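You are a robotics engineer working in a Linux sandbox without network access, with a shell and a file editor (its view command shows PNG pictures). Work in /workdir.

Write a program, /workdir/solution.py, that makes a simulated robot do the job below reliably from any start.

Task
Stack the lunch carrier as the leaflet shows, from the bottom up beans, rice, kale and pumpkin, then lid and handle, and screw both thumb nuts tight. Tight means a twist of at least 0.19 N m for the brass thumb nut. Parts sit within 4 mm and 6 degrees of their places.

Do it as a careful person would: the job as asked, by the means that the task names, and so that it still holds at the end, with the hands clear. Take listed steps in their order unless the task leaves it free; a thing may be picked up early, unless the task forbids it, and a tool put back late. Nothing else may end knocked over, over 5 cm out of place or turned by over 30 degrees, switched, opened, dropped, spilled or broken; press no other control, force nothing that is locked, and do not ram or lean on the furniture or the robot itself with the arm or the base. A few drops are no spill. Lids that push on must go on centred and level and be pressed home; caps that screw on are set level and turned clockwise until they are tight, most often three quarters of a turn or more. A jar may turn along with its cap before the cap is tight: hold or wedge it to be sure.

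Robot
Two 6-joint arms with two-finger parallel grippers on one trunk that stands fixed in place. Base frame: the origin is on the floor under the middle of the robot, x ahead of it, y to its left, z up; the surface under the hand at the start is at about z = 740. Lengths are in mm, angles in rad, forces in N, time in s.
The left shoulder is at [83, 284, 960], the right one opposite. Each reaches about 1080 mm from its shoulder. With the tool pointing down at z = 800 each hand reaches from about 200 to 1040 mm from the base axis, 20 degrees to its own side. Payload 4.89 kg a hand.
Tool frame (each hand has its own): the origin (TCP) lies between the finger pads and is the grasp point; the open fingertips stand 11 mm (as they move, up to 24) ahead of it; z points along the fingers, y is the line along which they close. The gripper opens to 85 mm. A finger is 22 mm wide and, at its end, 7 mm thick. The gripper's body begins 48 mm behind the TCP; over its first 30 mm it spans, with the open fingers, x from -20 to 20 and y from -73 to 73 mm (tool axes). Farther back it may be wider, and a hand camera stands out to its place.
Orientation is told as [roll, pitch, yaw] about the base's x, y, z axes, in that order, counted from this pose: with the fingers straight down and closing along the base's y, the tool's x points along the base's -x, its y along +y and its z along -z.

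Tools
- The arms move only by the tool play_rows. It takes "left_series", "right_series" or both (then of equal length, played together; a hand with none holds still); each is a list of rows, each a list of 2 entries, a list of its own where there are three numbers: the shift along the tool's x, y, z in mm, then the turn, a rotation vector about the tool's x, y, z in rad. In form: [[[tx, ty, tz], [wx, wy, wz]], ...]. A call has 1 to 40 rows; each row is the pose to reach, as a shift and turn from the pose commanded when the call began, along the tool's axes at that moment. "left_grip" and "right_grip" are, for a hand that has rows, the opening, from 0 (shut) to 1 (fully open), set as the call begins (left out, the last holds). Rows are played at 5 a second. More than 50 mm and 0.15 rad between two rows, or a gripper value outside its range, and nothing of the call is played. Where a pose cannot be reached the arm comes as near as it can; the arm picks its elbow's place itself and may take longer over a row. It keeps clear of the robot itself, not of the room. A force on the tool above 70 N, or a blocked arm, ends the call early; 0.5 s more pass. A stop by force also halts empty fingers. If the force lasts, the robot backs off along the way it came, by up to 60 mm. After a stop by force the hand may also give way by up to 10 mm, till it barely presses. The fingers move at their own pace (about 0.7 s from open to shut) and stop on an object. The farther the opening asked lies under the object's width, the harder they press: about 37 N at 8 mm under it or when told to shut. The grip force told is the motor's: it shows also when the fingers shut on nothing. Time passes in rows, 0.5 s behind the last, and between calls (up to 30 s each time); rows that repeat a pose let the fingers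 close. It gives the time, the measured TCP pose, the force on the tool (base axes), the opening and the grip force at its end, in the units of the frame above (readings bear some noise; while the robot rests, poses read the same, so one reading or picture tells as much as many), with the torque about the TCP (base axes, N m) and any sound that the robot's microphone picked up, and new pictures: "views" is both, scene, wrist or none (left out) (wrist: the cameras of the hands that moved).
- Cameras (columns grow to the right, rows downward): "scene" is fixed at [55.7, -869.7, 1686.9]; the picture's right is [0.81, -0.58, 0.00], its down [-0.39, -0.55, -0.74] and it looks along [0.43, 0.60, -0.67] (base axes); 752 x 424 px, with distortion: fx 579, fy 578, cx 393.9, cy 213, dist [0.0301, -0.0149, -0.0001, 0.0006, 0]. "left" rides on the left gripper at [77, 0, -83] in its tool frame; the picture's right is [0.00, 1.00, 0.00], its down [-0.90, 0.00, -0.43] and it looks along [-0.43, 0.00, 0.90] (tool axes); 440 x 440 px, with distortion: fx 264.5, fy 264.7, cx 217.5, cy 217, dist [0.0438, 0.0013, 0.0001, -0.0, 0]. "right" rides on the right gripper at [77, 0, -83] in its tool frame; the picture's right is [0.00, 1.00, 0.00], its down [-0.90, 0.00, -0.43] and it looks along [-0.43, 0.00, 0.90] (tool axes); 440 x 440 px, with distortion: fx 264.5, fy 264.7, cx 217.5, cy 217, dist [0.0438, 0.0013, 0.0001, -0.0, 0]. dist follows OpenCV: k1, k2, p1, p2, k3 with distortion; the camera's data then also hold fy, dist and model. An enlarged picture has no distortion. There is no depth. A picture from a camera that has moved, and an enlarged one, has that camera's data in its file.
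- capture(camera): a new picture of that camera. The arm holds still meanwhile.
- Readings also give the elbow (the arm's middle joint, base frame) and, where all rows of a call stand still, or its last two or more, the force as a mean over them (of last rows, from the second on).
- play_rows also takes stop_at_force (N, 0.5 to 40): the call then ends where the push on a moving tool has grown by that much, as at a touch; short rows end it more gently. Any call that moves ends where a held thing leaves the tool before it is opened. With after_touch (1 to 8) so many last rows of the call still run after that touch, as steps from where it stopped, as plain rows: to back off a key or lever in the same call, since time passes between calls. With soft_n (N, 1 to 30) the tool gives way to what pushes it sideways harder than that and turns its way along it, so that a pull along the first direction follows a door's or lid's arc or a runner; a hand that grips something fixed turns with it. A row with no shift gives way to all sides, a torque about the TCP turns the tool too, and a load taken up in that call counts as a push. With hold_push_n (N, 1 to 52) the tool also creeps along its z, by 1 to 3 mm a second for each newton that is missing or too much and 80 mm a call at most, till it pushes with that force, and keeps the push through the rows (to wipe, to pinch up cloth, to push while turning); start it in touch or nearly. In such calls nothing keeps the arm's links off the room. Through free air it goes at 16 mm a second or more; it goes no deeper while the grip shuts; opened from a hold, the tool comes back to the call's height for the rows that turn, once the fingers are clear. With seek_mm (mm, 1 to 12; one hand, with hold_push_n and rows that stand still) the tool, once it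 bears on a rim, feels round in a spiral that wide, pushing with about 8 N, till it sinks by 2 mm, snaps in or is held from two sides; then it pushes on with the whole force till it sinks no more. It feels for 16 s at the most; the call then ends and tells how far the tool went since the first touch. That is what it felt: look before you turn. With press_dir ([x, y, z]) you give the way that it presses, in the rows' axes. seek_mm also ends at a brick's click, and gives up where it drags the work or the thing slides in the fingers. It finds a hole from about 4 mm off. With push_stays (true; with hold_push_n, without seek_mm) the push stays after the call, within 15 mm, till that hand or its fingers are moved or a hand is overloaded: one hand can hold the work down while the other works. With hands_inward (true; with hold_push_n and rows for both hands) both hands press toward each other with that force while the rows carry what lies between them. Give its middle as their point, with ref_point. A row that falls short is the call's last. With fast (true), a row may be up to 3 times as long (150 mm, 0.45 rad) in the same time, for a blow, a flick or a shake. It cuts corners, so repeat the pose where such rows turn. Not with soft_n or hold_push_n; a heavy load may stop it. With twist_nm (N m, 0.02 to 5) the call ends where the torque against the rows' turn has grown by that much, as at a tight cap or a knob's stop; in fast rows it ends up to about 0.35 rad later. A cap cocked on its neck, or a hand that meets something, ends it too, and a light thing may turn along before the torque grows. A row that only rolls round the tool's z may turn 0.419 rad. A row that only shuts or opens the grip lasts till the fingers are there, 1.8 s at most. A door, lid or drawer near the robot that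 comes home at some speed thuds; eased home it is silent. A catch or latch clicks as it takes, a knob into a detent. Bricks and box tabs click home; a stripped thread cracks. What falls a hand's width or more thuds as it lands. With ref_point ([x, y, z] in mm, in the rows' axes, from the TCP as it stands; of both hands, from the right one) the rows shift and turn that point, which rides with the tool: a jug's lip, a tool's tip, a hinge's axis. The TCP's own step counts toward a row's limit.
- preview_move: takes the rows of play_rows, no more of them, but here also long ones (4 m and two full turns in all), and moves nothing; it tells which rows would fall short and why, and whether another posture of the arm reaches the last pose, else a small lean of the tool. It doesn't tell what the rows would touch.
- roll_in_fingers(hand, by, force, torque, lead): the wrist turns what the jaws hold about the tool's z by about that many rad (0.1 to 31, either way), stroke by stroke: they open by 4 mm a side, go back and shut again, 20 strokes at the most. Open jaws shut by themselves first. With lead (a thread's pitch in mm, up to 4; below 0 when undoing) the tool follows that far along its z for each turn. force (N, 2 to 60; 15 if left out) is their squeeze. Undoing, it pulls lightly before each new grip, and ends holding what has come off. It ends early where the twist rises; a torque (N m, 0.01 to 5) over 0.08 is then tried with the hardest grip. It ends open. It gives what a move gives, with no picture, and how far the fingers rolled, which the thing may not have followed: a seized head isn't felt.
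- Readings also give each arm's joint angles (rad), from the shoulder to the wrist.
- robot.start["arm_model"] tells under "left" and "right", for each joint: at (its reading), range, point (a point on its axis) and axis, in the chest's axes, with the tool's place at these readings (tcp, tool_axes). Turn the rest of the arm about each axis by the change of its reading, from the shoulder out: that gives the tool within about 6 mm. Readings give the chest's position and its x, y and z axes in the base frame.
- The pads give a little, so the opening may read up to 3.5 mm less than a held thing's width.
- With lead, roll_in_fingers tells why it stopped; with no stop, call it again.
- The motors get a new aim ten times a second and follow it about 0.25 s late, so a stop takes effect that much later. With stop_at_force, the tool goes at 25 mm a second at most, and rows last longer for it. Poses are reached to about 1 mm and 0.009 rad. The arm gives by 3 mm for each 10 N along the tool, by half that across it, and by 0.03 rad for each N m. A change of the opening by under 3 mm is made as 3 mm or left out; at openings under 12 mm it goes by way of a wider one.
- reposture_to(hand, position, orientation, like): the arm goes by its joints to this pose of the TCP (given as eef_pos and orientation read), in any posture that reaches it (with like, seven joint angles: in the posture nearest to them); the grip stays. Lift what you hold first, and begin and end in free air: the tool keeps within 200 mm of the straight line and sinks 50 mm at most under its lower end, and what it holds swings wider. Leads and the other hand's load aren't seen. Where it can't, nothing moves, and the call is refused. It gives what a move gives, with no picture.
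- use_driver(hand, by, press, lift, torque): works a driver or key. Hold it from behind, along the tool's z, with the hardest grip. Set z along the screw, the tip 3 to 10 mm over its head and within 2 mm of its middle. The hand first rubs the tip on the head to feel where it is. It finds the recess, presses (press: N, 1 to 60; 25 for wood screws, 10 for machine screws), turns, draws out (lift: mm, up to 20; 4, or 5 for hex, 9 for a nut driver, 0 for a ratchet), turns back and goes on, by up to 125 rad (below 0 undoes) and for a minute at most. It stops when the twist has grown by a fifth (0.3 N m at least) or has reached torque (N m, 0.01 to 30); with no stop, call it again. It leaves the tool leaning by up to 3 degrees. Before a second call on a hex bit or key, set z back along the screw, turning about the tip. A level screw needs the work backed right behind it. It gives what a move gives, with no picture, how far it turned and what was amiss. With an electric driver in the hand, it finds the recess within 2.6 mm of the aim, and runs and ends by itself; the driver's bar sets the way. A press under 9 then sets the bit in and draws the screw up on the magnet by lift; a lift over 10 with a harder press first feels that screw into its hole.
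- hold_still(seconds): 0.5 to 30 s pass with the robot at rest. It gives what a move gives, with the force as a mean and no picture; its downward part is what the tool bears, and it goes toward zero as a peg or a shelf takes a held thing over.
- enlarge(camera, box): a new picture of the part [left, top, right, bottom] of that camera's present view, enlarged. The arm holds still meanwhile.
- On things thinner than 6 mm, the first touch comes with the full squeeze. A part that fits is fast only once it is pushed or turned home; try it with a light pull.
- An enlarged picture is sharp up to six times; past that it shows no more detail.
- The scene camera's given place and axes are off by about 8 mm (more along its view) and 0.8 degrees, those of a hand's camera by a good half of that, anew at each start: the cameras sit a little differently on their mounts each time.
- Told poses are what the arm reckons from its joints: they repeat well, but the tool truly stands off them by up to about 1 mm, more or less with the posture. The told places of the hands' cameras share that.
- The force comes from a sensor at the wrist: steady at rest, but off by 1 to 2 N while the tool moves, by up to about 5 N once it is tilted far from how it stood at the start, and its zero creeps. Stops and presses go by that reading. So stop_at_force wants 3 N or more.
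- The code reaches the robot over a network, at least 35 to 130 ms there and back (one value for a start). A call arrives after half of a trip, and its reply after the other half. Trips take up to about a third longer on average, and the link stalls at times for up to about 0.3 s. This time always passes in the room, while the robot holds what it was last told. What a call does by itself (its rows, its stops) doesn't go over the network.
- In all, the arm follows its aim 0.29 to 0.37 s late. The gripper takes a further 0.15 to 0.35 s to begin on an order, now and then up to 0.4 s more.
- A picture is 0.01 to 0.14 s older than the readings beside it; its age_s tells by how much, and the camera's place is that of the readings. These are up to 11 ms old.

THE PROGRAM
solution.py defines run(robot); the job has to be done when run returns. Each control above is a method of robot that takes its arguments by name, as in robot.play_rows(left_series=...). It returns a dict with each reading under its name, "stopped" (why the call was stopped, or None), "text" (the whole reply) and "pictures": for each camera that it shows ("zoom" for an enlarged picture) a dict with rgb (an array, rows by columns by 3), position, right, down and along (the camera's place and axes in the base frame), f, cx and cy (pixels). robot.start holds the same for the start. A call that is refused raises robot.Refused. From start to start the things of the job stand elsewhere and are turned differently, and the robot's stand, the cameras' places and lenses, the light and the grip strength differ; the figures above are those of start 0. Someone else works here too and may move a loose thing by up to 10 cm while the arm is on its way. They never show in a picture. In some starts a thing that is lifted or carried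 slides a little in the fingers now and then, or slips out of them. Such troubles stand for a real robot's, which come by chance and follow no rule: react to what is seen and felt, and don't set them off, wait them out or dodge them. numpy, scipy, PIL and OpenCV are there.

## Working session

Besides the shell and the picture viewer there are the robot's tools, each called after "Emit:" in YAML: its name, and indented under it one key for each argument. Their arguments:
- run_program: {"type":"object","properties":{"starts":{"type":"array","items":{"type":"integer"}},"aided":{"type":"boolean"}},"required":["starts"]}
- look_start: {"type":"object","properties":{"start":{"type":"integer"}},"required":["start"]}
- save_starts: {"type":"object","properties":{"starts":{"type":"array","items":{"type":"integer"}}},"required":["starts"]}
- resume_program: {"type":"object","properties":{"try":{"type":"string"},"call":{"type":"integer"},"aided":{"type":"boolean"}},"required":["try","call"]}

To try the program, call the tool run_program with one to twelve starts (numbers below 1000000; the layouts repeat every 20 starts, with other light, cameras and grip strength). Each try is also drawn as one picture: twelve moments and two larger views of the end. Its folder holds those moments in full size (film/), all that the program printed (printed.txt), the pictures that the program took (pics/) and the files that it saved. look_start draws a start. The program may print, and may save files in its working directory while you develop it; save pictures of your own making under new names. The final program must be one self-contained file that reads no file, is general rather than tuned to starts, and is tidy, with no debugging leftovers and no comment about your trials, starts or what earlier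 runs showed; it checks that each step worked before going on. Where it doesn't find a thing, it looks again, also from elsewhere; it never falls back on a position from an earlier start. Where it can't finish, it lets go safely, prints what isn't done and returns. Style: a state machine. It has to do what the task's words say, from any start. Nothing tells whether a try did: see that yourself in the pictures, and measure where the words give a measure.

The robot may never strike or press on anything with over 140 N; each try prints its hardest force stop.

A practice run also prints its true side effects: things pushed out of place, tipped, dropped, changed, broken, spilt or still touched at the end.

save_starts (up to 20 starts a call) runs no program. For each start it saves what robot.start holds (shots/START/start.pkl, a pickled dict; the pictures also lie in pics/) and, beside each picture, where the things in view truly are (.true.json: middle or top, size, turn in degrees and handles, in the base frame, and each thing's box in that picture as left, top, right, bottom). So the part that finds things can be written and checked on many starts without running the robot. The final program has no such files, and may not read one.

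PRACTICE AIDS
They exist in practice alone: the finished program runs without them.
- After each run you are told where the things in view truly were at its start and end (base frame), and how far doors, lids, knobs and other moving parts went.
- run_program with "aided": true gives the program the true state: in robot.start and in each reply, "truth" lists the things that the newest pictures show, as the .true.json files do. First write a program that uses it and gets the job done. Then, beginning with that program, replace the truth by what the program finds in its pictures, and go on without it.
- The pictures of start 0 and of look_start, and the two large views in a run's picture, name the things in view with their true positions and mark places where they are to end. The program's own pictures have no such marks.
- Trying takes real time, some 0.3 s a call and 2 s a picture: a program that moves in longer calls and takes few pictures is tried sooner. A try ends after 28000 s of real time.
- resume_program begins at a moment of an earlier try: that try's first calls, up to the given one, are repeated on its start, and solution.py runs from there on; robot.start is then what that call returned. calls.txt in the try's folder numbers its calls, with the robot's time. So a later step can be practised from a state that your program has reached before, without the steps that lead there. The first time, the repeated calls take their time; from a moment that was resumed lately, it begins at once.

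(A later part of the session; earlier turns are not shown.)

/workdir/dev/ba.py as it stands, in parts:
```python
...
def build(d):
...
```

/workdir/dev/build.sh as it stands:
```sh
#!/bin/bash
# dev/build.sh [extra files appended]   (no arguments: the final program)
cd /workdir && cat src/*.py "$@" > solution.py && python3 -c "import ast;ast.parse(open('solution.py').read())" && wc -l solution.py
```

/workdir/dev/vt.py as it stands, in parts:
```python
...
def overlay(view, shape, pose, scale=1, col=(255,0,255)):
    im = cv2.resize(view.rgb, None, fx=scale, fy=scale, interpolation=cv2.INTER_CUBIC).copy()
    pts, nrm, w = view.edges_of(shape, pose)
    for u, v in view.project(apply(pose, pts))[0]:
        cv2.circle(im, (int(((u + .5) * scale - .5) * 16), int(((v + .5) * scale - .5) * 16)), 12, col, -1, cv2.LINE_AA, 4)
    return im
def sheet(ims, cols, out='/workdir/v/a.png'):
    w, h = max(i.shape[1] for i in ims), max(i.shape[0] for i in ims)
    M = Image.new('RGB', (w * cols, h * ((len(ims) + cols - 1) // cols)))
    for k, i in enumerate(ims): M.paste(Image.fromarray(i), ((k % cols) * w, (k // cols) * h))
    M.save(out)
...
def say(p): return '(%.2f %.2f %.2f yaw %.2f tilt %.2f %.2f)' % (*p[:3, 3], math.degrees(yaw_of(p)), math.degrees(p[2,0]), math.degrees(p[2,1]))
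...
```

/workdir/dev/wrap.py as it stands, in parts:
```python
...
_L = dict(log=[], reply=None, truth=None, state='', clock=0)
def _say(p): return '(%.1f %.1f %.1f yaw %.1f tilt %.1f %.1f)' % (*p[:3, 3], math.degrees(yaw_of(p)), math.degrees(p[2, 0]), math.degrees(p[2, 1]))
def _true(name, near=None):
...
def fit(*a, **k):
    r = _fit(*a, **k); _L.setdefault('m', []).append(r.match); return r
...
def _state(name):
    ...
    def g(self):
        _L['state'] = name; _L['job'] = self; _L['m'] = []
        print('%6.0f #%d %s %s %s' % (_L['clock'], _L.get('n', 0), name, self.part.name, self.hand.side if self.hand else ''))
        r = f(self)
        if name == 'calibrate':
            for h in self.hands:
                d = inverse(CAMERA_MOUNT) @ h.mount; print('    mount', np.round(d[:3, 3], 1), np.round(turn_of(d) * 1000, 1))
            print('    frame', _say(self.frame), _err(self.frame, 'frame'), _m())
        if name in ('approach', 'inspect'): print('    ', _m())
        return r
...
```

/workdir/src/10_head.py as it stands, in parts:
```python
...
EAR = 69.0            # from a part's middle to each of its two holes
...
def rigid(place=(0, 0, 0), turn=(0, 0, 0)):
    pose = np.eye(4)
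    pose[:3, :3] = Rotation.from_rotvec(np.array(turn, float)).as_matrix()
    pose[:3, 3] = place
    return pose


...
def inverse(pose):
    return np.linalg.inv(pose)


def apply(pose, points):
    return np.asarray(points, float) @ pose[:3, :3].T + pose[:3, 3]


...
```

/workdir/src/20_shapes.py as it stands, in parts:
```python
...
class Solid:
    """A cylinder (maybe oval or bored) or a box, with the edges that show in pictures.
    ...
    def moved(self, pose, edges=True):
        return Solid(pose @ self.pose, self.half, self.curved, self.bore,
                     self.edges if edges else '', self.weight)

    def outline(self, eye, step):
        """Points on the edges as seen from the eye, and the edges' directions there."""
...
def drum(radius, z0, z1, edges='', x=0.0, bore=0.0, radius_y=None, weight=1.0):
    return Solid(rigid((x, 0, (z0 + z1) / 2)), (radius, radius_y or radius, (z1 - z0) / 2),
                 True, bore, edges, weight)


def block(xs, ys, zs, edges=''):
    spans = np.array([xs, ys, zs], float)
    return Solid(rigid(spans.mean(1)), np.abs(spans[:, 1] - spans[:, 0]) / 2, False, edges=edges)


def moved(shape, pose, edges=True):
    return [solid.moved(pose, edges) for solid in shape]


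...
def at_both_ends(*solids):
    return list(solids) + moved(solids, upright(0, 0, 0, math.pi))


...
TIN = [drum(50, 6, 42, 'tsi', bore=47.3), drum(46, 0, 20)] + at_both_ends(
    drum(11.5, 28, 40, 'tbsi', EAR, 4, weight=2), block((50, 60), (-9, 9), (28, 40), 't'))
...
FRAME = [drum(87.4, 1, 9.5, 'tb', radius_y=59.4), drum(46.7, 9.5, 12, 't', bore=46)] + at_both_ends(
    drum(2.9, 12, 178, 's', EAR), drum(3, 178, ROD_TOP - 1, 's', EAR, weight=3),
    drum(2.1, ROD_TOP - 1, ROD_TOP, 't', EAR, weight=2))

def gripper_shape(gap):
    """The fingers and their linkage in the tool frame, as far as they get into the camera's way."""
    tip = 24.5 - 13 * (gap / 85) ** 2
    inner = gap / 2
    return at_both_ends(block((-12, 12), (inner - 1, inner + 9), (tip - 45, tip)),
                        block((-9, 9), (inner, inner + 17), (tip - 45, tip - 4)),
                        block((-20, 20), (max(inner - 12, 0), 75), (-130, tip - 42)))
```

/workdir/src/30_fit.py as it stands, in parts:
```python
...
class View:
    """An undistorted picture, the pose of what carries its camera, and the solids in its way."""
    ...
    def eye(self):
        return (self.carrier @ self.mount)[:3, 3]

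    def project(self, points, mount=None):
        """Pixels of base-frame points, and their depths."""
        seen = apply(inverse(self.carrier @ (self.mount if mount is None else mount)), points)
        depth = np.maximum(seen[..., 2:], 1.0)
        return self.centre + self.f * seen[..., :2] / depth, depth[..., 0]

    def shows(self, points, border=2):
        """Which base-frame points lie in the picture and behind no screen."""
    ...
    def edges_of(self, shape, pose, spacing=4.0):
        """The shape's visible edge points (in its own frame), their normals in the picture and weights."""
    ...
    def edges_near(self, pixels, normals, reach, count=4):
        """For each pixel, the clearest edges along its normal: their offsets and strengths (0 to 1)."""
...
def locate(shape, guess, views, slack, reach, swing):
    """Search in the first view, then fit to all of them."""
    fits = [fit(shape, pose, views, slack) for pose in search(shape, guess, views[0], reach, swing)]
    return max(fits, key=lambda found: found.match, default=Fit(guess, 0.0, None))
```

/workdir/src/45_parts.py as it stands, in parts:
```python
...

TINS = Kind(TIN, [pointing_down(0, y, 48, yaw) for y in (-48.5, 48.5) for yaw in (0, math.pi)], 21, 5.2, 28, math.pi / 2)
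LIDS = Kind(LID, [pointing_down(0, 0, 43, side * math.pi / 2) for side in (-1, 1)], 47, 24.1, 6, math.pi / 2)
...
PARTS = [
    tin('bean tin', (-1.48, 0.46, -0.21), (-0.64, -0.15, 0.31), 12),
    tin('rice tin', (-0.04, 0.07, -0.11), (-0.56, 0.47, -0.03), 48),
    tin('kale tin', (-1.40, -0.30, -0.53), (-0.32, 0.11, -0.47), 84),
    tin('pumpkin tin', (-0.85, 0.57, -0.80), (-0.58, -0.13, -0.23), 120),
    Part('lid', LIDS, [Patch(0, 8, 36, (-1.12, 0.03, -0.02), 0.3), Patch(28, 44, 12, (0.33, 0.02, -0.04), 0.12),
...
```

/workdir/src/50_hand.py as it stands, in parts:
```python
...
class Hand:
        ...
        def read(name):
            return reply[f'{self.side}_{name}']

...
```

```bash
cd /workdir && python3 - <<'E'
p='dev/wrap.py'; s=open(p).read()
s=s.replace("def _say(p)","""_print = print; _out = open('dev.txt', 'w')
def print(*a):
    _print(*a, file=_out, flush=True)
    if not str(a[0]).startswith(' '): _print(*a)
def _say(p)""",1)
s=s.replace("print('%6.0f #","print(' %5.0f #")
open(p,'w').write(s)
E
cat > dev/lg.py <<'E'
exec(open('/workdir/dev/vt.py').read())
P={p.name:p for p in PARTS}
def load(run): return pickle.load(open(f'/workdir/runs/{run}/log.pkl','rb'))
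def view_of(e,load=False):
    scr=gripper_shape(e['gap'])+(moved(P[e['part']].kind.shape,e['held']) if load and e['held'] is not None else [])
    return View(e['pic'],e['tool'],e['mount'],moved(scr,e['tool']))
def inhand(log):
    """entries that are pictures of the held part"""
    out=[]
    for k,e in enumerate(log):
        if e['held'] is None: continue
        if e['state'] in('pick','thread') or (e['state']=='align' and (k+1==len(log) or log[k+1]['state']!='align')): out.append(e)
    return out
E
cat > dev/b1.py <<'E'
exec(open('/workdir/dev/lg.py').read())
log=load('017_start30'); ims=[]
H=inhand(log)
print([(e['state'],e['part']) for e in H])
for e in (H[0],H[4]):
    v=view_of(e); 
    f=fit(TIN,e['tool']@e['held'],[v],(2,2,2,.03,.03,.03))
    print(say(inverse(f.pose)@e['tool']),f.match)
    ims.append(overlay(v,TIN,f.pose,2))
sheet(ims,2)
E
python3 dev/b1.py; head -32 runs/017_start30/printed.txt
```

```text
[('pick', 'bean tin'), ('align', 'bean tin'), ('thread', 'bean tin'), ('align', 'bean tin'), ('thread', 'bean tin'), ('pick', 'rice tin'), ('align', 'rice tin'), ('thread', 'rice tin'), ('pick', 'kale tin'), ('align', 'kale tin'), ('thread', 'kale tin'), ('pick', 'pumpkin tin'), ('align', 'pumpkin tin'), ('thread', 'pumpkin tin'), ('align', 'pumpkin tin'), ('thread', 'pumpkin tin')]
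(0.17 47.71 46.66 yaw -0.50 tilt 1.31 -0.08) 0.8024691358024691
(0.28 47.76 46.68 yaw -0.44 tilt 1.61 -0.78) 0.8242811501597445
     0 #0 start bean tin 
     6 #3 survey bean tin 
    20 #12 calibrate bean tin right
    mount [-2.3 -2.7 -2.4] [-3.5 -0.3  1.2]
    mount [ 1.  -2.1 -5.6] [ 3.   3.4 -0.1]
    frame (472.0 41.4 740.0 yaw -28.5 tilt -0.0 0.0) err[0.0 0.4 0.0 0.5] m 0.85 0.96 0.86
    62 #37 list_parts bean tin left
    62 #37 approach bean tin left
    grip left (708.6 -107.4 787.9 yaw -16.3 tilt 0.0 -0.0) spare 88
     m 0.87 0.87 0.87
    75 #39 pick bean tin left
    held (0.1 47.7 46.7 yaw -0.5 tilt 1.5 0.1) gap 5.1 err[2.1 -0.5 3.1 -1.0] m 0.70 0.70 0.70 0.81
    92 #50 align bean tin left
    carrier (472.3 41.1 740.0 yaw -28.4 tilt -0.0 0.0) err[0.3 0.1 0.0 0.6] m 0.89 0.90 0.90 0.88
    held (0.1 47.5 46.3 yaw -0.5 tilt 1.3 -0.3) gap 5.1 err[1.2 -0.2 4.6 -0.6] m 0.83
   104 #62 thread bean tin left
    lower [10  2  3] z 941.2 F [-0.3 -0.3 -1.2] 
    held (0.2 47.6 46.4 yaw -0.5 tilt 1.2 -0.5) gap 5.1 err[0.7 -0.0 3.5 -0.6] m 0.82
    lower [136.5   5.    6. ] z 805.2 F [ 0.3 -0.3 -0.5] 
    lower [10.6  1.5  5. ] z 801.2 F [-0.2  0.3 -0.7] stopped in row 8 (left hand): the force on the tool changed 
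bean tin: it stopped 3 mm over its seat
   116 #67 recover bean tin left
   119 #68 align bean tin left
    carrier (471.6 41.6 740.0 yaw -28.0 tilt -0.0 0.0) err[0.6 -0.4 0.0 0.0] m 0.90 0.90 0.86 0.90
    held (0.3 47.7 46.6 yaw -0.4 tilt 1.8 -0.5) gap 5.1 err[1.3 -0.2 2.8 -1.0] m 0.84
   129 #79 thread bean tin left
    lower [10  2  3] z 941.3 F [-0.3 -0.2 -1.1] 
    held (0.3 47.7 46.7 yaw -0.4 tilt 1.6 -0.7) gap 5.1 err[1.0 -0.3 2.4 -1.0] m 0.83
    lower [136.4   5.    6. ] z 804.4 F [ 0.2  0.3 -0.6] 
    lower [9.6 1.5 5. ] z 801.0 F [ 0.2 -0.6 -1.1] stopped in row 7 (left hand): the force on the tool changed 
   146 #86 inspect bean tin left
     m 0.86 0.86 0.86
```

View /workdir/v/a.png

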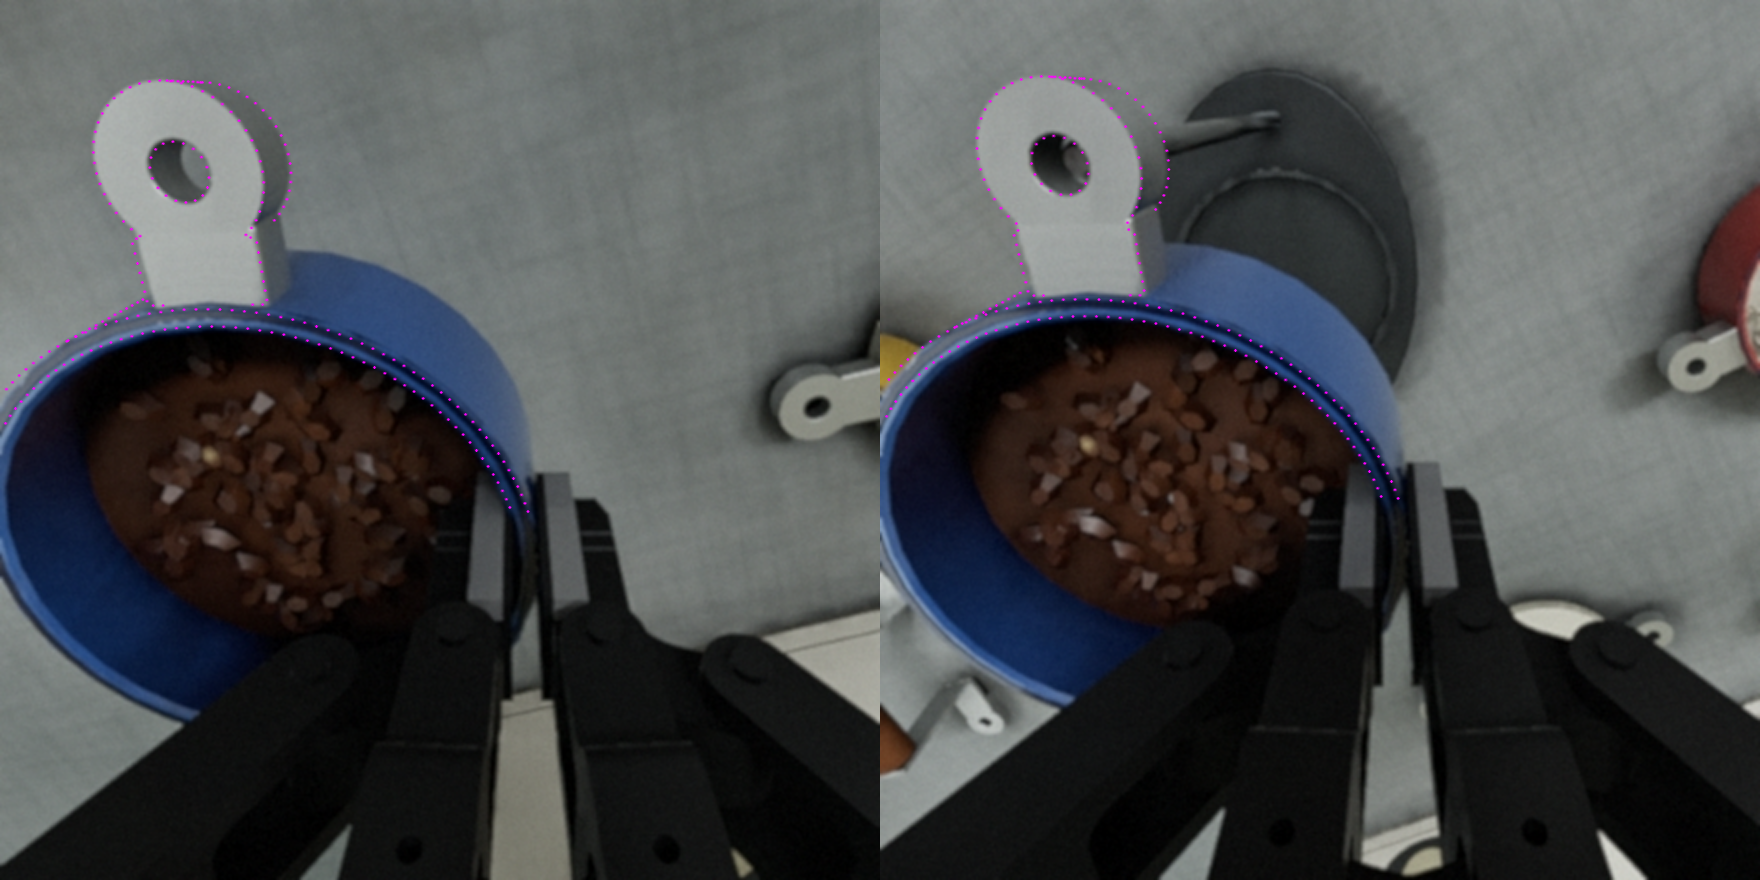

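```bash
cd /workdir && python3 - <<'E'
p='src/20_shapes.py'; s=open(p).read()
a=s.index('def gripper_shape')
s=s[:a]+'''def gripper_shape(gap):
    """The fingers and their linkage in the tool frame, as far as they get into the camera's way."""
    def link(start, end, half_width):
        (y0, z0), (y1, z1) = start, end
        pose = rigid((0, (y0 + y1) / 2, (z0 + z1) / 2), (math.atan2(z1 - z0, y1 - y0), 0, 0))
        return Solid(pose, (half_width, math.hypot(y1 - y0, z1 - z0) / 2 + 7, 7.5), False)

    inner, share = gap / 2, gap / 85
    tip = 24.5 - 13 * share ** 2
    knuckle, heel = (inner + 7.7, tip - 44.5), (inner + 25.7, tip - 51)
    return at_both_ends(block((-11.5, 11.5), (inner, inner + 8), (tip - 40, tip)),
                        block((-8, 8), (inner + 6, inner + 16), (tip - 45, tip - 1)),
                        link(knuckle, (13.2, -77.5), 19), link(knuckle, heel, 13),
                        link(heel, (55 + 7 * share, -63.5 - 24 * share), 13))
'''
open(p,'w').write(s)
E
cat > dev/b2.py <<'E'
exec(open('/workdir/dev/lg.py').read())
def masked(v):
    g=np.mgrid[0:440,0:440].reshape(2,-1).T[:,::-1].astype(float)
    pts=apply(v.carrier@v.mount,np.c_[(g-v.centre)/v.f,np.ones(len(g))]*400)
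    m=(~v.shows(pts,border=-5)).reshape(440,440).astype(np.uint8)
    im=np.clip((v.rgb/255.)**.55*255,0,255).astype(np.uint8); im[(cv2.dilate(m,np.ones((2,2)))-m)>0]=(255,0,255); return im
if __name__=='__main__':
    log=load('017_start30')
    es=[inhand(log)[0],[e for e in log if e['state']=='approach'][0],[e for e in log if e['state']=='survey'][0]]
    print([e['gap'] for e in es])
    sheet([masked(view_of(e)) for e in es],3)
E
python3 dev/b2.py
```

```text
[5.1, 21.1, 85.1]
```

View /workdir/v/a.png

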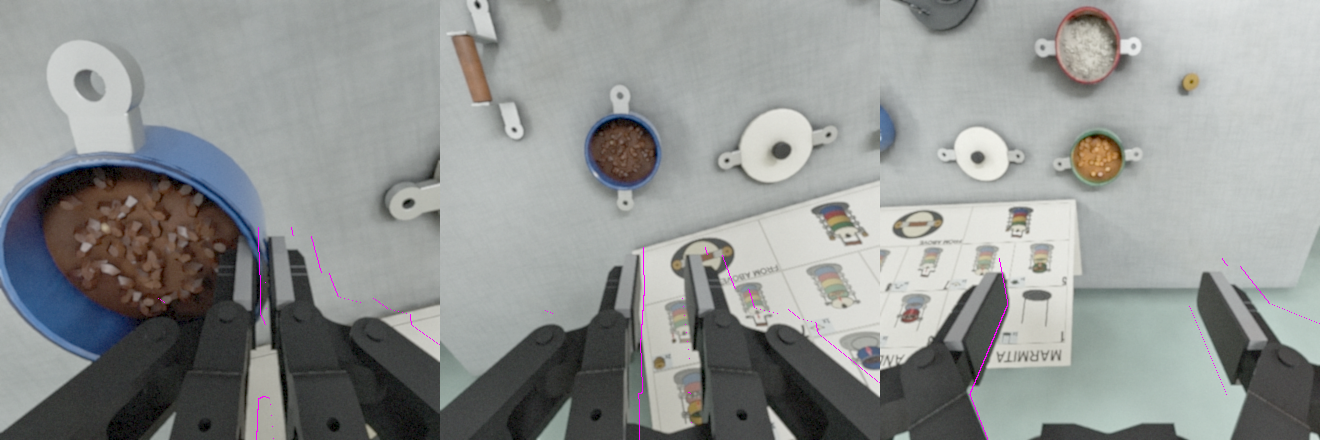

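```bash
cd /workdir && sed -i 's/block((-8, 8), (inner + 6, inner + 16), (tip - 45, tip - 1))/block((-8, 8), (inner + 6, inner + 14), (tip - 45, tip - 3))/; s/link(heel, (55 + 7 \* share, -63.5 - 24 \* share), 13))/link(heel, (55 + 7 * share, -63.5 - 24 * share), 9))/' src/20_shapes.py && cat > dev/ba2.py <<'E'
exec(open('/workdir/dev/lg.py').read())
def outline_all(shape, eye, steps):
    return np.concatenate([s.outline(eye, st)[0] for s, st in zip(shape, steps) if s.edges])
def ba2(build, d, items, free, blurs=(3,2,1.5,1,1), dsig=.7):
    """items: dict(view, pose, slack). Poses are eliminated; returns dims."""
    d=dict(d); d0=dict(d); n=len(free)
    for it in items: it['x']=np.zeros(6)
    for blur in blurs:
        S=build(d); Sp=[build({**d,k:d[k]+1e-4}) for k in free]
        H=np.eye(n)/dsig**2; b=-np.array([d[k]-d0[k] for k in free])/dsig**2
        for it in items:
            v=it['view']; sig=np.array(it['slack'],float); Pz=lambda q: it['pose']@rigid(q[:3]*sig[:3],q[3:]*sig[3:]); now=Pz(it['x'])
            pts,nrm,w=v.edges_of(S,now); eye=apply(inverse(now),v.eye)
            steps=[4*np.linalg.norm(eye-s.pose[:3,3])/v.f for s in S]; allp=outline_all(S,eye,steps)
            idx=np.argmin(((pts[:,None]-allp[None])**2).sum(2),1); pix,dep=v.project(apply(now,pts))
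            pr=lambda p,pose:((v.project(apply(pose,p))[0]-pix)*nrm).sum(1)
            A=np.zeros((len(pts),n))
            for i in range(n):
                q=outline_all(Sp[i],eye,steps)
                if q.shape==allp.shape: A[:,i]=pr(q[idx],now)/1e-4
            B=np.array([pr(pts,Pz(it['x']+1e-3*e))*1e3 for e in np.eye(6)]).T
            off,st=v.edges_near(pix,nrm,3*blur); odds=st*np.exp(-.5*(off/np.maximum(blur,.12*v.f/dep)[:,None])**2); tr=odds/(odds.sum(1,keepdims=True)+.1)
            g=w/(4.*blur)**2; W=g*tr.sum(1); r=g*(tr*off).sum(1)
            C=np.linalg.inv(B.T@(B*W[:,None])+np.eye(6)); E=A.T@(B*W[:,None]); bb=B.T@r-it['x']
            H+=A.T@(A*W[:,None])-E@C@E.T; b+=A.T@r-E@C@bb; it['s']=(C,E,bb); it['match']=np.average(odds.max(1)>.25,weights=w)
        dx=np.linalg.solve(H,b)
        for k,x in zip(free,dx): d[k]+=x
        for it in items:
            C,E,bb=it['s']; it['x']=it['x']+C@(bb-E.T@dx); sig=np.array(it['slack'],float); it['now']=it['pose']@rigid(it['x'][:3]*sig[:3],it['x'][3:]*sig[3:])
    return d
DT=dict(ro=50,zo=41,ri=46.5,zi=41,rs=49.5,zb=6,er=11.5,eb=4,e0=28,e1=40,nk=8.5,ear=69)
def tin_of(d):
    g=type('o',(),d)
    return [drum(g.ro,39,g.zo,'t',bore=g.ri+.5),drum(g.ri+.6,38,g.zi,'i',bore=g.ri),drum(g.rs,g.zb,38,'bs',bore=46),drum(45,0,20)]+at_both_ends(
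        drum(g.er,g.e0,g.e1,'tbsi',g.ear,g.eb,weight=2),block((49,60),(-g.nk,g.nk),(g.e0,g.e1),'t'))
E
cat > dev/b3.py <<'E'
exec(open('/workdir/dev/ba2.py').read())
items=[]
for run in ('017_start30','017_start23'):
    log=load(run)
    for k,e in enumerate(log):
        if e['state']=='pick' and 'tin' in e['part']:
            v=view_of(e); pose=e['tool']@e['held'] if e['held'] is not None else e['lying'][e['part']]
            sl=(3,3,.2,.03,.03,.03) if e['held'] is not None else (3,3,.2,.002,.002,.03)
            pose=fit(tin_of(DT),pose,[v],sl,(8,5,3,2)).pose if e['held'] is None else pose
            items.append(dict(view=v,pose=pose,slack=sl,e=e))
d=ba2(tin_of,DT,items,[k for k in DT if k!='ear'],blurs=(5,3,2,1.5,1,1))
print({k:round(x,2) for k,x in d.items()})
for it in items: print(it['e']['part'],it['e']['held'] is not None,say(inverse(it['now'])@it['e']['tool']),'%.2f'%it['match'])
H=[it for it in items if it['e']['held'] is not None]
sheet([overlay(it['view'],tin_of(d),it['now'],2)[:760,:] for it in (H[1],H[2])],2)
E
python3 dev/b3.py
```

```text
{'ro': np.float64(49.25), 'zo': np.float64(41.47), 'ri': np.float64(48.03), 'zi': np.float64(41.54), 'rs': np.float64(49.95), 'zb': np.float64(5.57), 'er': np.float64(11.62), 'eb': np.float64(4.2), 'e0': np.float64(28.14), 'e1': np.float64(39.36), 'nk': np.float64(8.84), 'ear': 69}
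bean tin False (-0.93 47.69 103.72 yaw -0.62 tilt 0.09 -0.05) 0.86
bean tin True (-0.47 48.23 46.83 yaw -0.24 tilt -0.21 -1.36) 0.80
rice tin False (-0.68 48.14 103.89 yaw -0.36 tilt -0.18 0.17) 0.95
rice tin True (-0.18 47.56 47.86 yaw -0.47 tilt -0.01 -0.23) 0.92
kale tin False (-0.92 48.71 103.69 yaw -0.04 tilt -0.27 -0.04) 0.94
kale tin True (0.45 47.78 47.86 yaw -1.16 tilt -0.03 -0.19) 0.89
pumpkin tin False (0.17 -48.41 102.34 yaw 0.02 tilt -0.24 0.05) 0.93
pumpkin tin True (-0.17 -48.17 47.58 yaw 0.43 tilt -0.10 0.58) 0.82
bean tin False (0.03 -48.76 103.29 yaw 0.07 tilt -0.16 -0.08) 0.96
bean tin True (0.63 -47.68 47.84 yaw 1.29 tilt -0.09 0.19) 0.91
```

View /workdir/v/a.png

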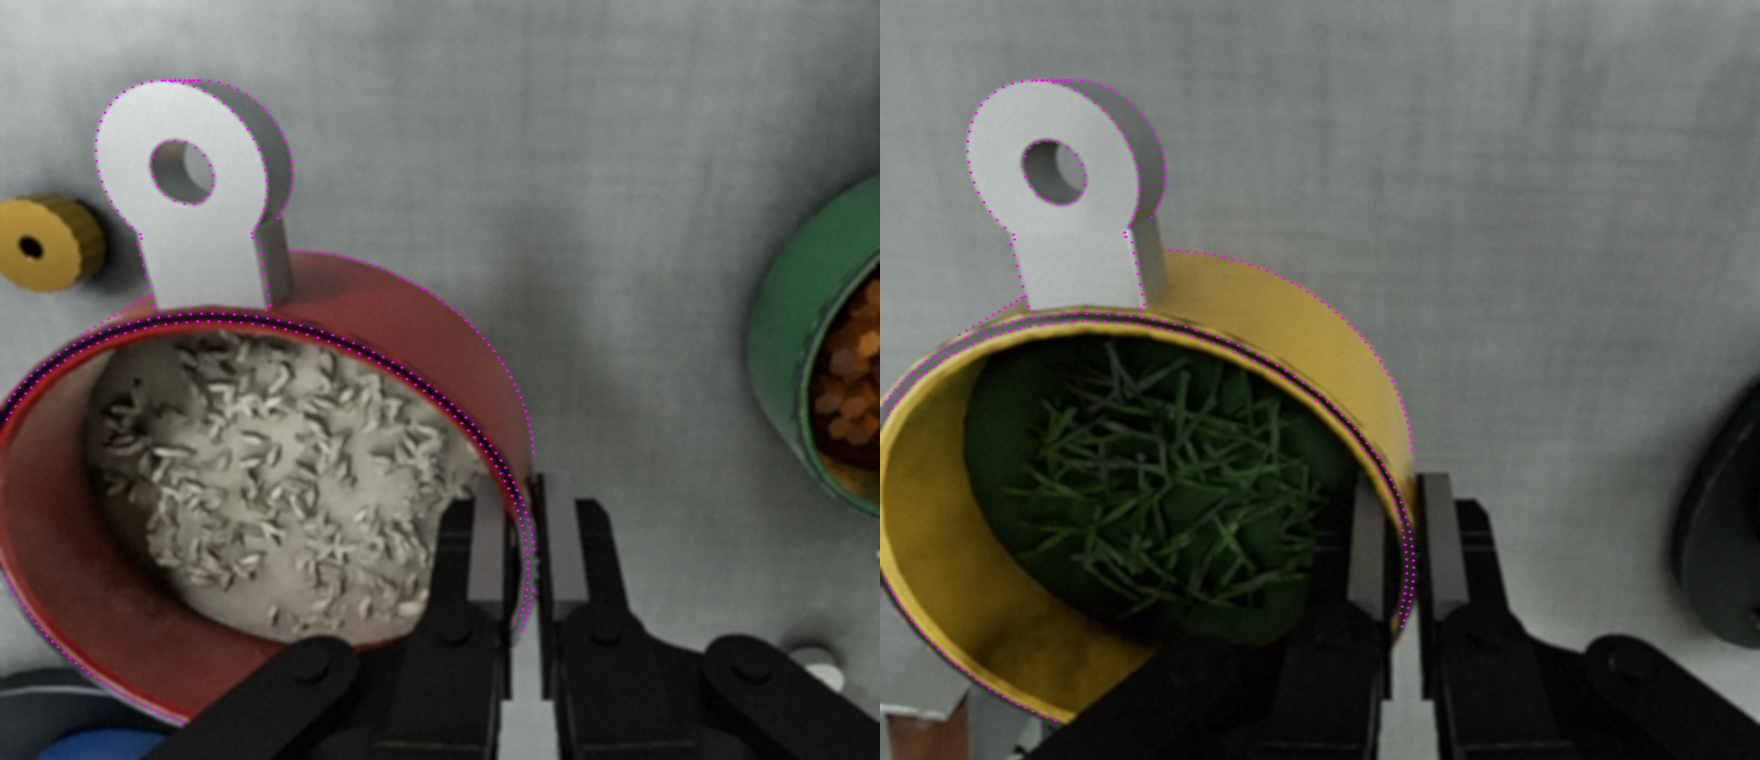

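```bash
cd /workdir && cat > dev/b4.py <<'E'
exec(open('/workdir/dev/ba2.py').read())
DT=dict(ro=49.25,zo=41.5,ri=48,rl=45.7,zl=41.2,rs=50,zb=5.6,er=11.6,eb=4.2,e0=28.1,e1=39.4,nk=8.8,ear=69)
def tin_of(d):
    g=type('o',(),d)
    return [drum(g.ro,41.3,g.zo,'ti',bore=g.ri),drum(47,38,g.zl,'i',bore=g.rl),drum(g.rs,g.zb,40,'bs',bore=46),drum(45,0,20)]+at_both_ends(
        drum(g.er,g.e0,g.e1,'tbsi',g.ear,g.eb,weight=2),block((49,60),(-g.nk,g.nk),(g.e0,g.e1),'t'))
items=[]
for run in ('017_start30','017_start23'):
    log=load(run)
    for k,e in enumerate(log):
        if e['state']=='pick' and 'tin' in e['part']:
            v=view_of(e); pose=e['tool']@e['held'] if e['held'] is not None else e['lying'][e['part']]
            sl=(3,3,.2,.03,.03,.03) if e['held'] is not None else (3,3,.2,.002,.002,.03)
            pose=fit(tin_of(DT),pose,[v],sl,(8,5,3,2)).pose if e['held'] is None else pose
            items.append(dict(view=v,pose=pose,slack=sl,e=e))
d=ba2(tin_of,DT,items,[k for k in DT if k!='ear'],blurs=(3,2,1.5,1,1))
print({k:round(float(x),2) for k,x in d.items()})
for run in ('017_start30','017_start23'):
    for e in inhand(load(run)):
        g=min(TINS.grips,key=lambda g:np.abs(inverse(g)-e['held']).sum())
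        f=fit(moved(tin_of(d),rigid((0,0,-15))@inverse(g)),e['tool']@rigid((0,0,15)),[view_of(e)],(2,.7,2,.01,.04,.03),(8,5,3,2,1.5,1,1))
        held=inverse(e['tool'])@f.pose@rigid((0,0,-15))@inverse(g)
        print(e['part'][:4],e['state'][:5],np.round(apply(held,[(69,0,28),(-69,0,28)]).ravel(),1),'%.2f'%f.match)
E
python3 dev/b4.py
```

```text
{'ro': 49.09, 'zo': 41.39, 'ri': 48.07, 'rl': 45.89, 'zl': 40.83, 'rs': 50.01, 'zb': 5.23, 'er': 11.59, 'eb': 4.2, 'e0': 27.9, 'e1': 39.46, 'nk': 8.8, 'ear': 69.0}
bean pick [-69.6 -46.   20.8  68.4 -49.   21.4] 0.91
bean align [-69.5 -46.   21.5  68.4 -49.   21.5] 0.90
bean threa [-69.5 -46.   21.6  68.4 -48.9  21.5] 0.89
bean align [-69.6 -46.   20.6  68.4 -48.9  22.5] 0.92
bean threa [-69.5 -46.   20.8  68.4 -48.9  22.5] 0.89
rice pick [-69.6 -47.   18.9  68.4 -48.1  20.2] 0.88
rice align [-69.5 -47.2  21.4  68.5 -48.   20.3] 0.89
rice threa [-69.5 -47.2  21.4  68.5 -48.1  20.5] 0.88
kale pick [-69.5 -46.   20.4  68.5 -49.   19.8] 0.94
kale align [-69.5 -46.   20.7  68.5 -49.1  20.1] 0.91
kale threa [-69.4 -46.1  20.8  68.6 -49.   20.1] 0.93
pump pick [-69.5  47.   19.7  68.5  48.5  19.9] 0.85
pump align [-69.4  46.8  20.3  68.6  48.2  19.6] 0.87
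pump threa [-69.3  46.6  20.2  68.6  48.2  19.5] 0.85
pump align [-69.3  46.7  20.3  68.6  48.2  19.6] 0.87
pump threa [-69.3  46.7  20.2  68.7  48.1  19.5] 0.86
bean pick [-69.4  45.6  19.9  68.6  49.1  19.9] 0.93
bean align [-69.3  45.6  20.4  68.6  49.   19.8] 0.94
bean threa [-69.3  45.6  20.4  68.6  49.   19.8] 0.94
bean align [-69.3  45.6  19.4  68.6  49.   20.8] 0.93
bean threa [-69.3  45.6  19.4  68.6  49.1  20.9] 0.94
bean align [-69.3  45.5  19.   68.6  49.2  21.3] 0.96
bean threa [-69.3  45.4  19.   68.6  49.1  21.3] 0.94
bean align [-69.3  45.5  18.7  68.6  49.2  21.4] 0.94
bean threa [-69.3  45.5  18.7  68.6  49.1  21.4] 0.94
```

```bash
cd /workdir && python3 - <<'E'
p='src/20_shapes.py'; s=open(p).read()
a=s.index('TIN = ['); b=s.index('LID = [')
s=s[:a]+'''TIN = [drum(49.1, 41.2, 41.4, 'ti', bore=48.05), drum(47, 38, 40.9, 'i', bore=45.9),
       drum(50, 5.3, 40, 'bs', bore=46), drum(45, 0, 20)] + at_both_ends(
    drum(11.6, 28, 39.5, 'tbsi', EAR, 4.2, weight=2), block((49, 60), (-8.8, 8.8), (28, 39.5), 't'))
'''+s[b:]
open(p,'w').write(s)
E
sed -i 's/for y in (-48.5, 48.5)/for y in (-47.6, 47.6)/' src/45_parts.py
cat > dev/b5.py <<'E'
exec(open('/workdir/dev/lg.py').read())
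log=load('017_start30'); ims=[]
for e in log:
    if e['state']=='inspect':
        part=P[e['part']]; seat=e['frame']@part.seat; v=view_of(e)
        v.screens+=moved(FRAME+[s for p in PARTS[:e['stacked']] for s in moved(p.kind.shape,p.seat)],e['frame'])
        f=locate(part.kind.shape,seat,[v],(2,2,3,.02,.02,.03),4,.05)
        print(e['part'],say(inverse(seat)@f.pose),f.match); ims.append(overlay(v,TIN,f.pose))
sheet(ims,4)
E
python3 dev/b5.py
```

```text
bean tin (-0.53 0.79 -0.60 yaw 0.33 tilt -0.10 -0.29) 0.9784263959390863
rice tin (-0.92 -0.43 0.49 yaw 0.36 tilt -0.00 -0.16) 0.9560723514211886
kale tin (-0.01 -0.04 0.07 yaw 0.88 tilt -0.23 0.27) 0.9644268774703557
pumpkin tin (-0.29 0.67 -0.11 yaw -0.16 tilt -0.10 0.18) 0.9290681502086231
```

View /workdir/v/a.png

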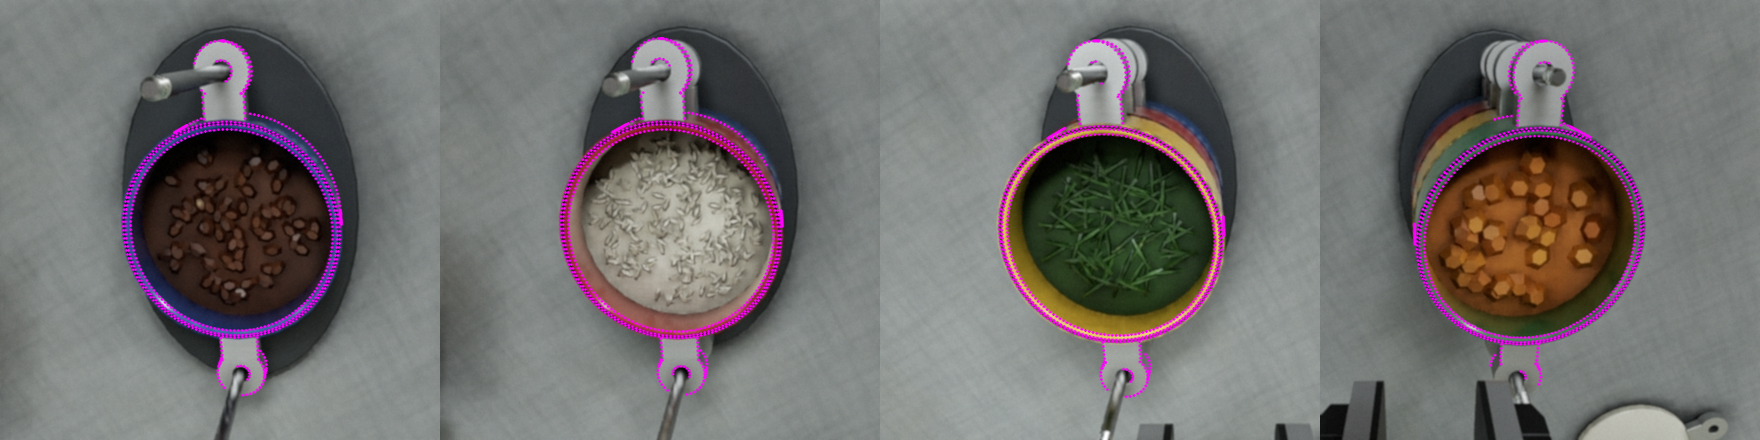

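```bash
cd /workdir && dev/build.sh dev/wrap.py
```

```text
1071 solution.py
```

Emit:
run_program:
  starts: [30,23,34]
  aided: true

```text
start 30: the program ran to its end; ended at 394 s after 268 calls; force stops 0; side effects: carrier nut1 is still touched; picture: runs/018_start30/film.png
truly, at the start (base frame, mm): lunch carrier frame middle [472.0, 41.0, 834.0], turned -29.0 degrees; blue bean tin middle [694.0, -153.0, 761.0], turned 163.0 degrees; red rice tin middle [581.0, 253.0, 761.0], turned -89.0 degrees; yellow kale tin middle [438.0, -178.0, 761.0], turned -177.0 degrees; green pumpkin tin middle [752.0, 267.0, 761.0], turned -83.0 degrees; lunch carrier lid middle [750.0, 49.0, 758.0], turned -91.0 degrees; lunch carrier handle middle [560.0, -276.0, 774.0], turned -12.0 degrees; brass thumb nut middle [494.0, 290.0, 748.0], turned -102.0 degrees; brass thumb nut middle [628.0, 425.0, 748.0], turned -18.0 degrees; lunch carrier leaflet middle [948.0, 15.0, 873.0], turned -88.0 degrees
truly, at the end (base frame, mm): lunch carrier frame middle [472.0, 41.0, 834.0], turned -29.0 degrees; blue bean tin middle [471.0, 42.0, 773.0], turned 151.0 degrees; red rice tin middle [472.0, 42.0, 809.0], turned -29.0 degrees; yellow kale tin middle [472.0, 42.0, 845.0], turned 151.0 degrees; green pumpkin tin middle [472.0, 41.0, 881.0], turned -29.0 degrees; lunch carrier lid middle [472.0, 41.0, 914.0], turned -29.0 degrees; lunch carrier handle middle [471.0, 41.0, 944.0], turned -29.0 degrees; brass thumb nut middle [494.0, 290.0, 748.0], turned -102.0 degrees; brass thumb nut middle [532.0, 7.0, 936.0], turned -26.0 degrees; lunch carrier leaflet middle [948.0, 15.0, 873.0], turned -88.0 degrees
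first nut: the rods cannot be made out
first nut: it stopped 4 mm over its seat
first nut: the rods cannot be made out
first nut: it stopped 4 mm over its seat
end clock 393.7 calls 268 pictures 83

start 23: the program ran to its end; ended at 159 s after 92 calls; force stops 0; side effects: none; picture: runs/018_start23/film.png
truly, at the start (base frame, mm): lunch carrier frame middle [573.0, -57.0, 834.0], turned 174.0 degrees; blue bean tin middle [781.0, -365.0, 761.0], turned 175.0 degrees; red rice tin middle [588.0, 205.0, 761.0], turned -61.0 degrees; yellow kale tin middle [535.0, -267.0, 761.0], turned -82.0 degrees; green pumpkin tin middle [760.0, 208.0, 761.0], turned -106.0 degrees; lunch carrier lid middle [773.0, -163.0, 758.0], turned 105.0 degrees; lunch carrier handle middle [575.0, -395.0, 774.0], turned -175.0 degrees; brass thumb nut middle [902.0, 181.0, 748.0], turned 122.0 degrees; brass thumb nut middle [643.0, 357.0, 748.0], turned -89.0 degrees
truly, at the end (base frame, mm): lunch carrier frame middle [573.0, -57.0, 834.0], turned 174.0 degrees; blue bean tin middle [612.0, -138.0, 769.0], turned -74.0 degrees; red rice tin middle [588.0, 205.0, 761.0], turned -61.0 degrees; yellow kale tin middle [507.0, -197.0, 761.0], turned -83.0 degrees; green pumpkin tin middle [760.0, 208.0, 761.0], turned -106.0 degrees; lunch carrier lid middle [773.0, -163.0, 758.0], turned 105.0 degrees; lunch carrier handle middle [575.0, -395.0, 774.0], turned -175.0 degrees; brass thumb nut middle [902.0, 181.0, 748.0], turned 122.0 degrees; brass thumb nut middle [643.0, 357.0, 748.0], turned -89.0 degrees; lunch carrier leaflet middle [1017.0, -78.0, 873.0], turned -90.0 degrees
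bean tin: the right hand did not arrive (stopped in row 6 (right hand): the held thing left the tool; the commanded pose is now the measured one)
bean tin: it is not where it was seen
bean tin: the fingers met something on their way down
bean tin: it is not where it was seen
end clock 158.9 calls 92 pictures 33

start 34: the program ran to its end; ended at 206 s after 104 calls; force stops 0; side effects: none; picture: runs/018_start34/film.png
truly, at the start (base frame, mm): lunch carrier frame middle [640.0, -79.0, 834.0], turned 170.0 degrees; blue bean tin middle [806.0, -296.0, 761.0], turned -87.0 degrees; red rice tin middle [717.0, 177.0, 761.0], turned -179.0 degrees; yellow kale tin middle [527.0, -343.0, 761.0], turned -62.0 degrees; green pumpkin tin middle [958.0, 216.0, 761.0], turned 2.0 degrees; lunch carrier lid middle [827.0, -29.0, 758.0], turned -83.0 degrees; lunch carrier handle middle [720.0, -541.0, 774.0], turned 101.0 degrees; brass thumb nut middle [770.0, 364.0, 748.0], turned 34.0 degrees; brass thumb nut middle [734.0, 312.0, 748.0], turned -103.0 degrees
truly, at the end (base frame, mm): lunch carrier frame middle [640.0, -79.0, 834.0], turned 170.0 degrees; blue bean tin middle [640.0, -79.0, 773.0], turned 170.0 degrees; red rice tin middle [717.0, 177.0, 761.0], turned -179.0 degrees; yellow kale tin middle [527.0, -343.0, 761.0], turned -62.0 degrees; green pumpkin tin middle [958.0, 216.0, 761.0], turned 2.0 degrees; lunch carrier lid middle [827.0, -29.0, 758.0], turned -83.0 degrees; lunch carrier handle middle [720.0, -541.0, 774.0], turned 101.0 degrees; brass thumb nut middle [770.0, 364.0, 748.0], turned 34.0 degrees; brass thumb nut middle [734.0, 312.0, 748.0], turned -103.0 degrees
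bean tin: it stopped 23 mm over its seat
end clock 206.1 calls 104 pictures 41
```

```bash
cd /workdir; sed -n '/approach lid/,$p' runs/018_start30/dev.txt | cut -c1-150; echo; sed -n '4,$p' runs/018_start23/dev.txt | cut -c1-150; echo;  sed -n '4,$p' runs/018_start34/dev.txt | cut -c1-150
```

```text
   252 #163 approach lid left
    grip left (750.3 49.3 783.0 yaw -1.2 tilt -0.0 0.0) spare 140
     m 0.97 0.96 0.96
   255 #165 pick lid left
    held (0.0 -0.9 44.6 yaw -89.8 tilt 0.9 0.0) gap 24.0 err[0.6 0.4 -0.1 -0.4] m 0.91 0.92 0.92 0.84
   268 #173 align lid left
    carrier (471.9 41.6 740.0 yaw -28.5 tilt -0.0 0.0) err[-0.1 0.6 0.0 0.5] m 0.91 0.90 0.57 0.83
    held (0.1 -0.7 44.9 yaw -89.8 tilt 1.0 -0.1) gap 24.0 err[0.3 -0.1 -0.5 -0.1] m 0.72 0.73 0.49
   281 #184 thread lid left
    lower [10  2  3] z 961.7 F [0.1 0.4 0.5] 
    held (0.0 -0.9 44.7 yaw -89.8 tilt 1.1 0.0) gap 24.0 err[0.8 0.3 -0.0 0.3] m 0.74 0.75 0.40
    lower [15.  5.  6.] z 946.2 F [-0.5 -0.2  0.7] 
    lower [9.5 1.5 5. ] z 939.7 F [-0.1  0.4  1.4] stopped in row 9 (left hand): the force on the tool changed 
   292 #190 inspect lid left
     m 0.96 0.97 0.97
   292 #191 approach handle left
    grip right (560.6 -277.5 804.5 yaw 78.0 tilt -0.0 0.0) spare 402
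     m 0.97 0.97 0.97
   298 #194 pick handle right
    held (-0.3 -0.5 65.7 yaw 90.3 tilt -0.3 0.0) gap 70.1 err[0.4 -0.5 -0.6 0.1] m 0.88 0.89 0.89 0.89
   312 #202 align handle right
    carrier (472.2 41.3 740.0 yaw -28.7 tilt -0.0 0.0) err[0.2 0.3 0.0 0.3] m 0.92 0.92 0.92 0.88
    held (-0.5 -0.5 65.7 yaw 90.2 tilt -0.3 0.0) gap 70.1 err[0.3 -0.3 -0.2 0.3] m 0.88
   324 #213 thread handle right
    lower [10  2  3] z 989.1 F [-0.4  0.3 -0.3] 
    held (-0.4 -0.6 65.8 yaw 90.2 tilt -0.3 0.0) gap 70.1 err[0.8 0.0 -0.7 0.2] m 0.92
    lower [7.3 5.  6. ] z 982.1 F [-0.5  0.5 -1. ] 
    lower [10.3  1.5  5. ] z 975.2 F [-0.8  0.1  0.1] stopped in row 9 (right hand): the force on the tool changed
   333 #219 inspect handle right
     m 0.86 0.87 0.87
   333 #220 approach first nut right
    grip left (627.3 423.7 766.5 yaw -22.5 tilt -0.0 -0.0) spare 358
     m 1.00
   340 #223 pick first nut left
    held (0.8 -0.3 26.6 yaw -22.5 tilt -0.6 -0.0) gap 25.9 err[0.2 0.5 0.5 0.0] m 0.95 0.89
   356 #234 align first nut left
first nut: the rods cannot be made out
   362 #238 recover first nut left
   364 #239 align first nut left
    carrier (472.3 40.6 740.0 yaw -29.3 tilt -0.0 0.0) err[0.3 -0.4 0.0 -0.3] m 0.80 0.81 0.81 0.45
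    held (0.7 -0.2 26.7 yaw -22.5 tilt -0.9 -0.0) gap 25.9 err[0.0 0.2 -0.3 0.0] m 0.86
   372 #249 set_nut first nut left
    lower [14.   1.5  4. ] z 954.2 F [0.2 0.9 1.5] stopped in row 8 (left hand): the force on the tool changed 
first nut: it stopped 4 mm over its seat
   376 #251 recover first nut left
   378 #252 align first nut left
first nut: the rods cannot be made out
   380 #255 recover first nut left
   381 #256 align first nut left
    carrier (472.2 40.6 740.0 yaw -29.8 tilt -0.0 0.0) err[0.2 -0.4 0.0 -0.8] m 0.82 0.82 0.80 0.52
    held (0.7 -0.2 26.6 yaw -22.5 tilt -0.9 -0.1) gap 25.9 err[-0.1 -0.1 0.2 0.0] m 0.87
   390 #266 set_nut first nut left
    lower [14.   1.5  4. ] z 954.6 F [0.  1.2 1. ] stopped in row 8 (left hand): the force on the tool changed 
first nut: it stopped 4 mm over its seat
end clock 393.7 calls 268 pictures 83

    mount [3.  1.3 5.2] [ 6.1 -5.3  8.1]
    mount [ 0.3 -3.7  0.5] [-4.4 15.2 10.5]
    frame (572.6 -57.8 740.0 yaw -6.1 tilt -0.0 0.0) err[-0.4 -0.8 0.0 -0.1] m 0.76 0.90 0.84
    62 #37 list_parts bean tin left
    62 #37 approach bean tin left
    grip right (777.7 -414.3 787.9 yaw -4.9 tilt 0.1 0.0) spare 206
     m 0.94 0.95 0.94
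    77 #40 pick bean tin right
    held (-0.4 -47.5 48.8 yaw 0.3 tilt 0.1 0.3) gap 5.1 err[1.2 -0.1 0.2 -0.4] m 0.97 0.97 0.97 0.94
    94 #52 align bean tin right
    carrier (573.6 -57.0 740.0 yaw -6.0 tilt -0.0 0.0) err[0.6 -0.0 0.0 -0.0] m 0.91 0.89 0.91 0.92
    STOP stopped in row 6 (right hand): the held thing left the tool; the commanded pose is now the measured one
bean tin: the right hand did not arrive (stopped in row 6 (right hand): the held thing left the tool; the commanded pose is now the measured one)
   103 #58 recover bean tin right
   106 #60 approach bean tin right
    grip right (778.2 -413.2 788.0 yaw -4.6 tilt 0.0 0.0) spare 205
     m 
   109 #62 survey bean tin right
   121 #71 list_parts bean tin left
   121 #71 approach bean tin left
    grip left (569.2 -147.5 788.1 yaw 101.0 tilt -0.0 0.0) spare 161
     m 0.67 0.70 0.68
   133 #73 pick bean tin left
bean tin: it is not where it was seen
   136 #75 recover bean tin left
   140 #77 approach bean tin left
    grip left (568.3 -151.6 788.1 yaw 104.1 tilt 0.0 0.0) spare 159
     m 0.73 0.68 0.75
   141 #79 pick bean tin left
bean tin: the fingers met something on their way down
   151 #86 recover bean tin left
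   155 #88 approach bean tin left
    grip left (567.8 -152.4 788.0 yaw 104.2 tilt 0.0 0.0) spare 158
     m 0.76 0.72 0.74
   156 #90 pick bean tin left
bean tin: it is not where it was seen
end clock 158.9 calls 92 pictures 33

    mount [ 1.6  0.5 -2. ] [2.1 3.  3.4]
    mount [-2.   1.4  9.7] [ 0.4  4.4 -4.4]
    frame (639.6 -79.1 740.0 yaw -10.3 tilt -0.0 0.0) err[-0.4 -0.1 0.0 -0.3] m 0.72 0.94 0.93
    63 #37 list_parts bean tin left
    63 #37 approach bean tin left
    grip right (758.4 -299.4 788.0 yaw 93.2 tilt -0.0 0.0) spare 215
     m 0.93 0.93 0.94
    78 #40 pick bean tin right
    held (0.4 -47.5 47.1 yaw -179.9 tilt 0.0 0.1) gap 5.3 err[-0.0 0.3 1.7 0.4] m 0.95 0.95 0.95 0.95
    93 #48 align bean tin right
    carrier (639.8 -78.6 740.0 yaw -10.3 tilt -0.0 0.0) err[-0.2 0.4 0.0 -0.3] m 0.94 0.85 0.85 0.94
    held (0.5 -47.6 47.2 yaw -179.8 tilt -0.3 -0.1) gap 5.3 err[0.5 0.0 1.2 -0.2] m 0.94
   106 #60 thread bean tin right
    lower [10  2  3] z 942.2 F [ 0.2  0.2 -2.2] 
    held (0.5 -47.6 47.2 yaw -179.9 tilt -0.3 -0.2) gap 5.3 err[0.4 0.2 1.0 -0.2] m 0.95
    lower [137.   5.   6.] z 822.6 F [ 1.1  0.  -0.6] stopped in row 5 (right hand): the held thing left the tool;
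bean tin: it stopped 23 mm over its seat
   114 #64 recover bean tin right
   119 #66 approach bean tin right
    grip right (758.4 -298.9 788.0 yaw 93.3 tilt 0.0 0.0) spare 215
     m 
   123 #68 survey bean tin right
   137 #77 list_parts bean tin left
   137 #77 survey bean tin left
   162 #90 list_parts bean tin right
   162 #90 survey bean tin right
   194 #103 list_parts bean tin left
   194 #103 survey bean tin left
   194 #103 give_up bean tin left
end clock 206.1 calls 104 pictures 41
```

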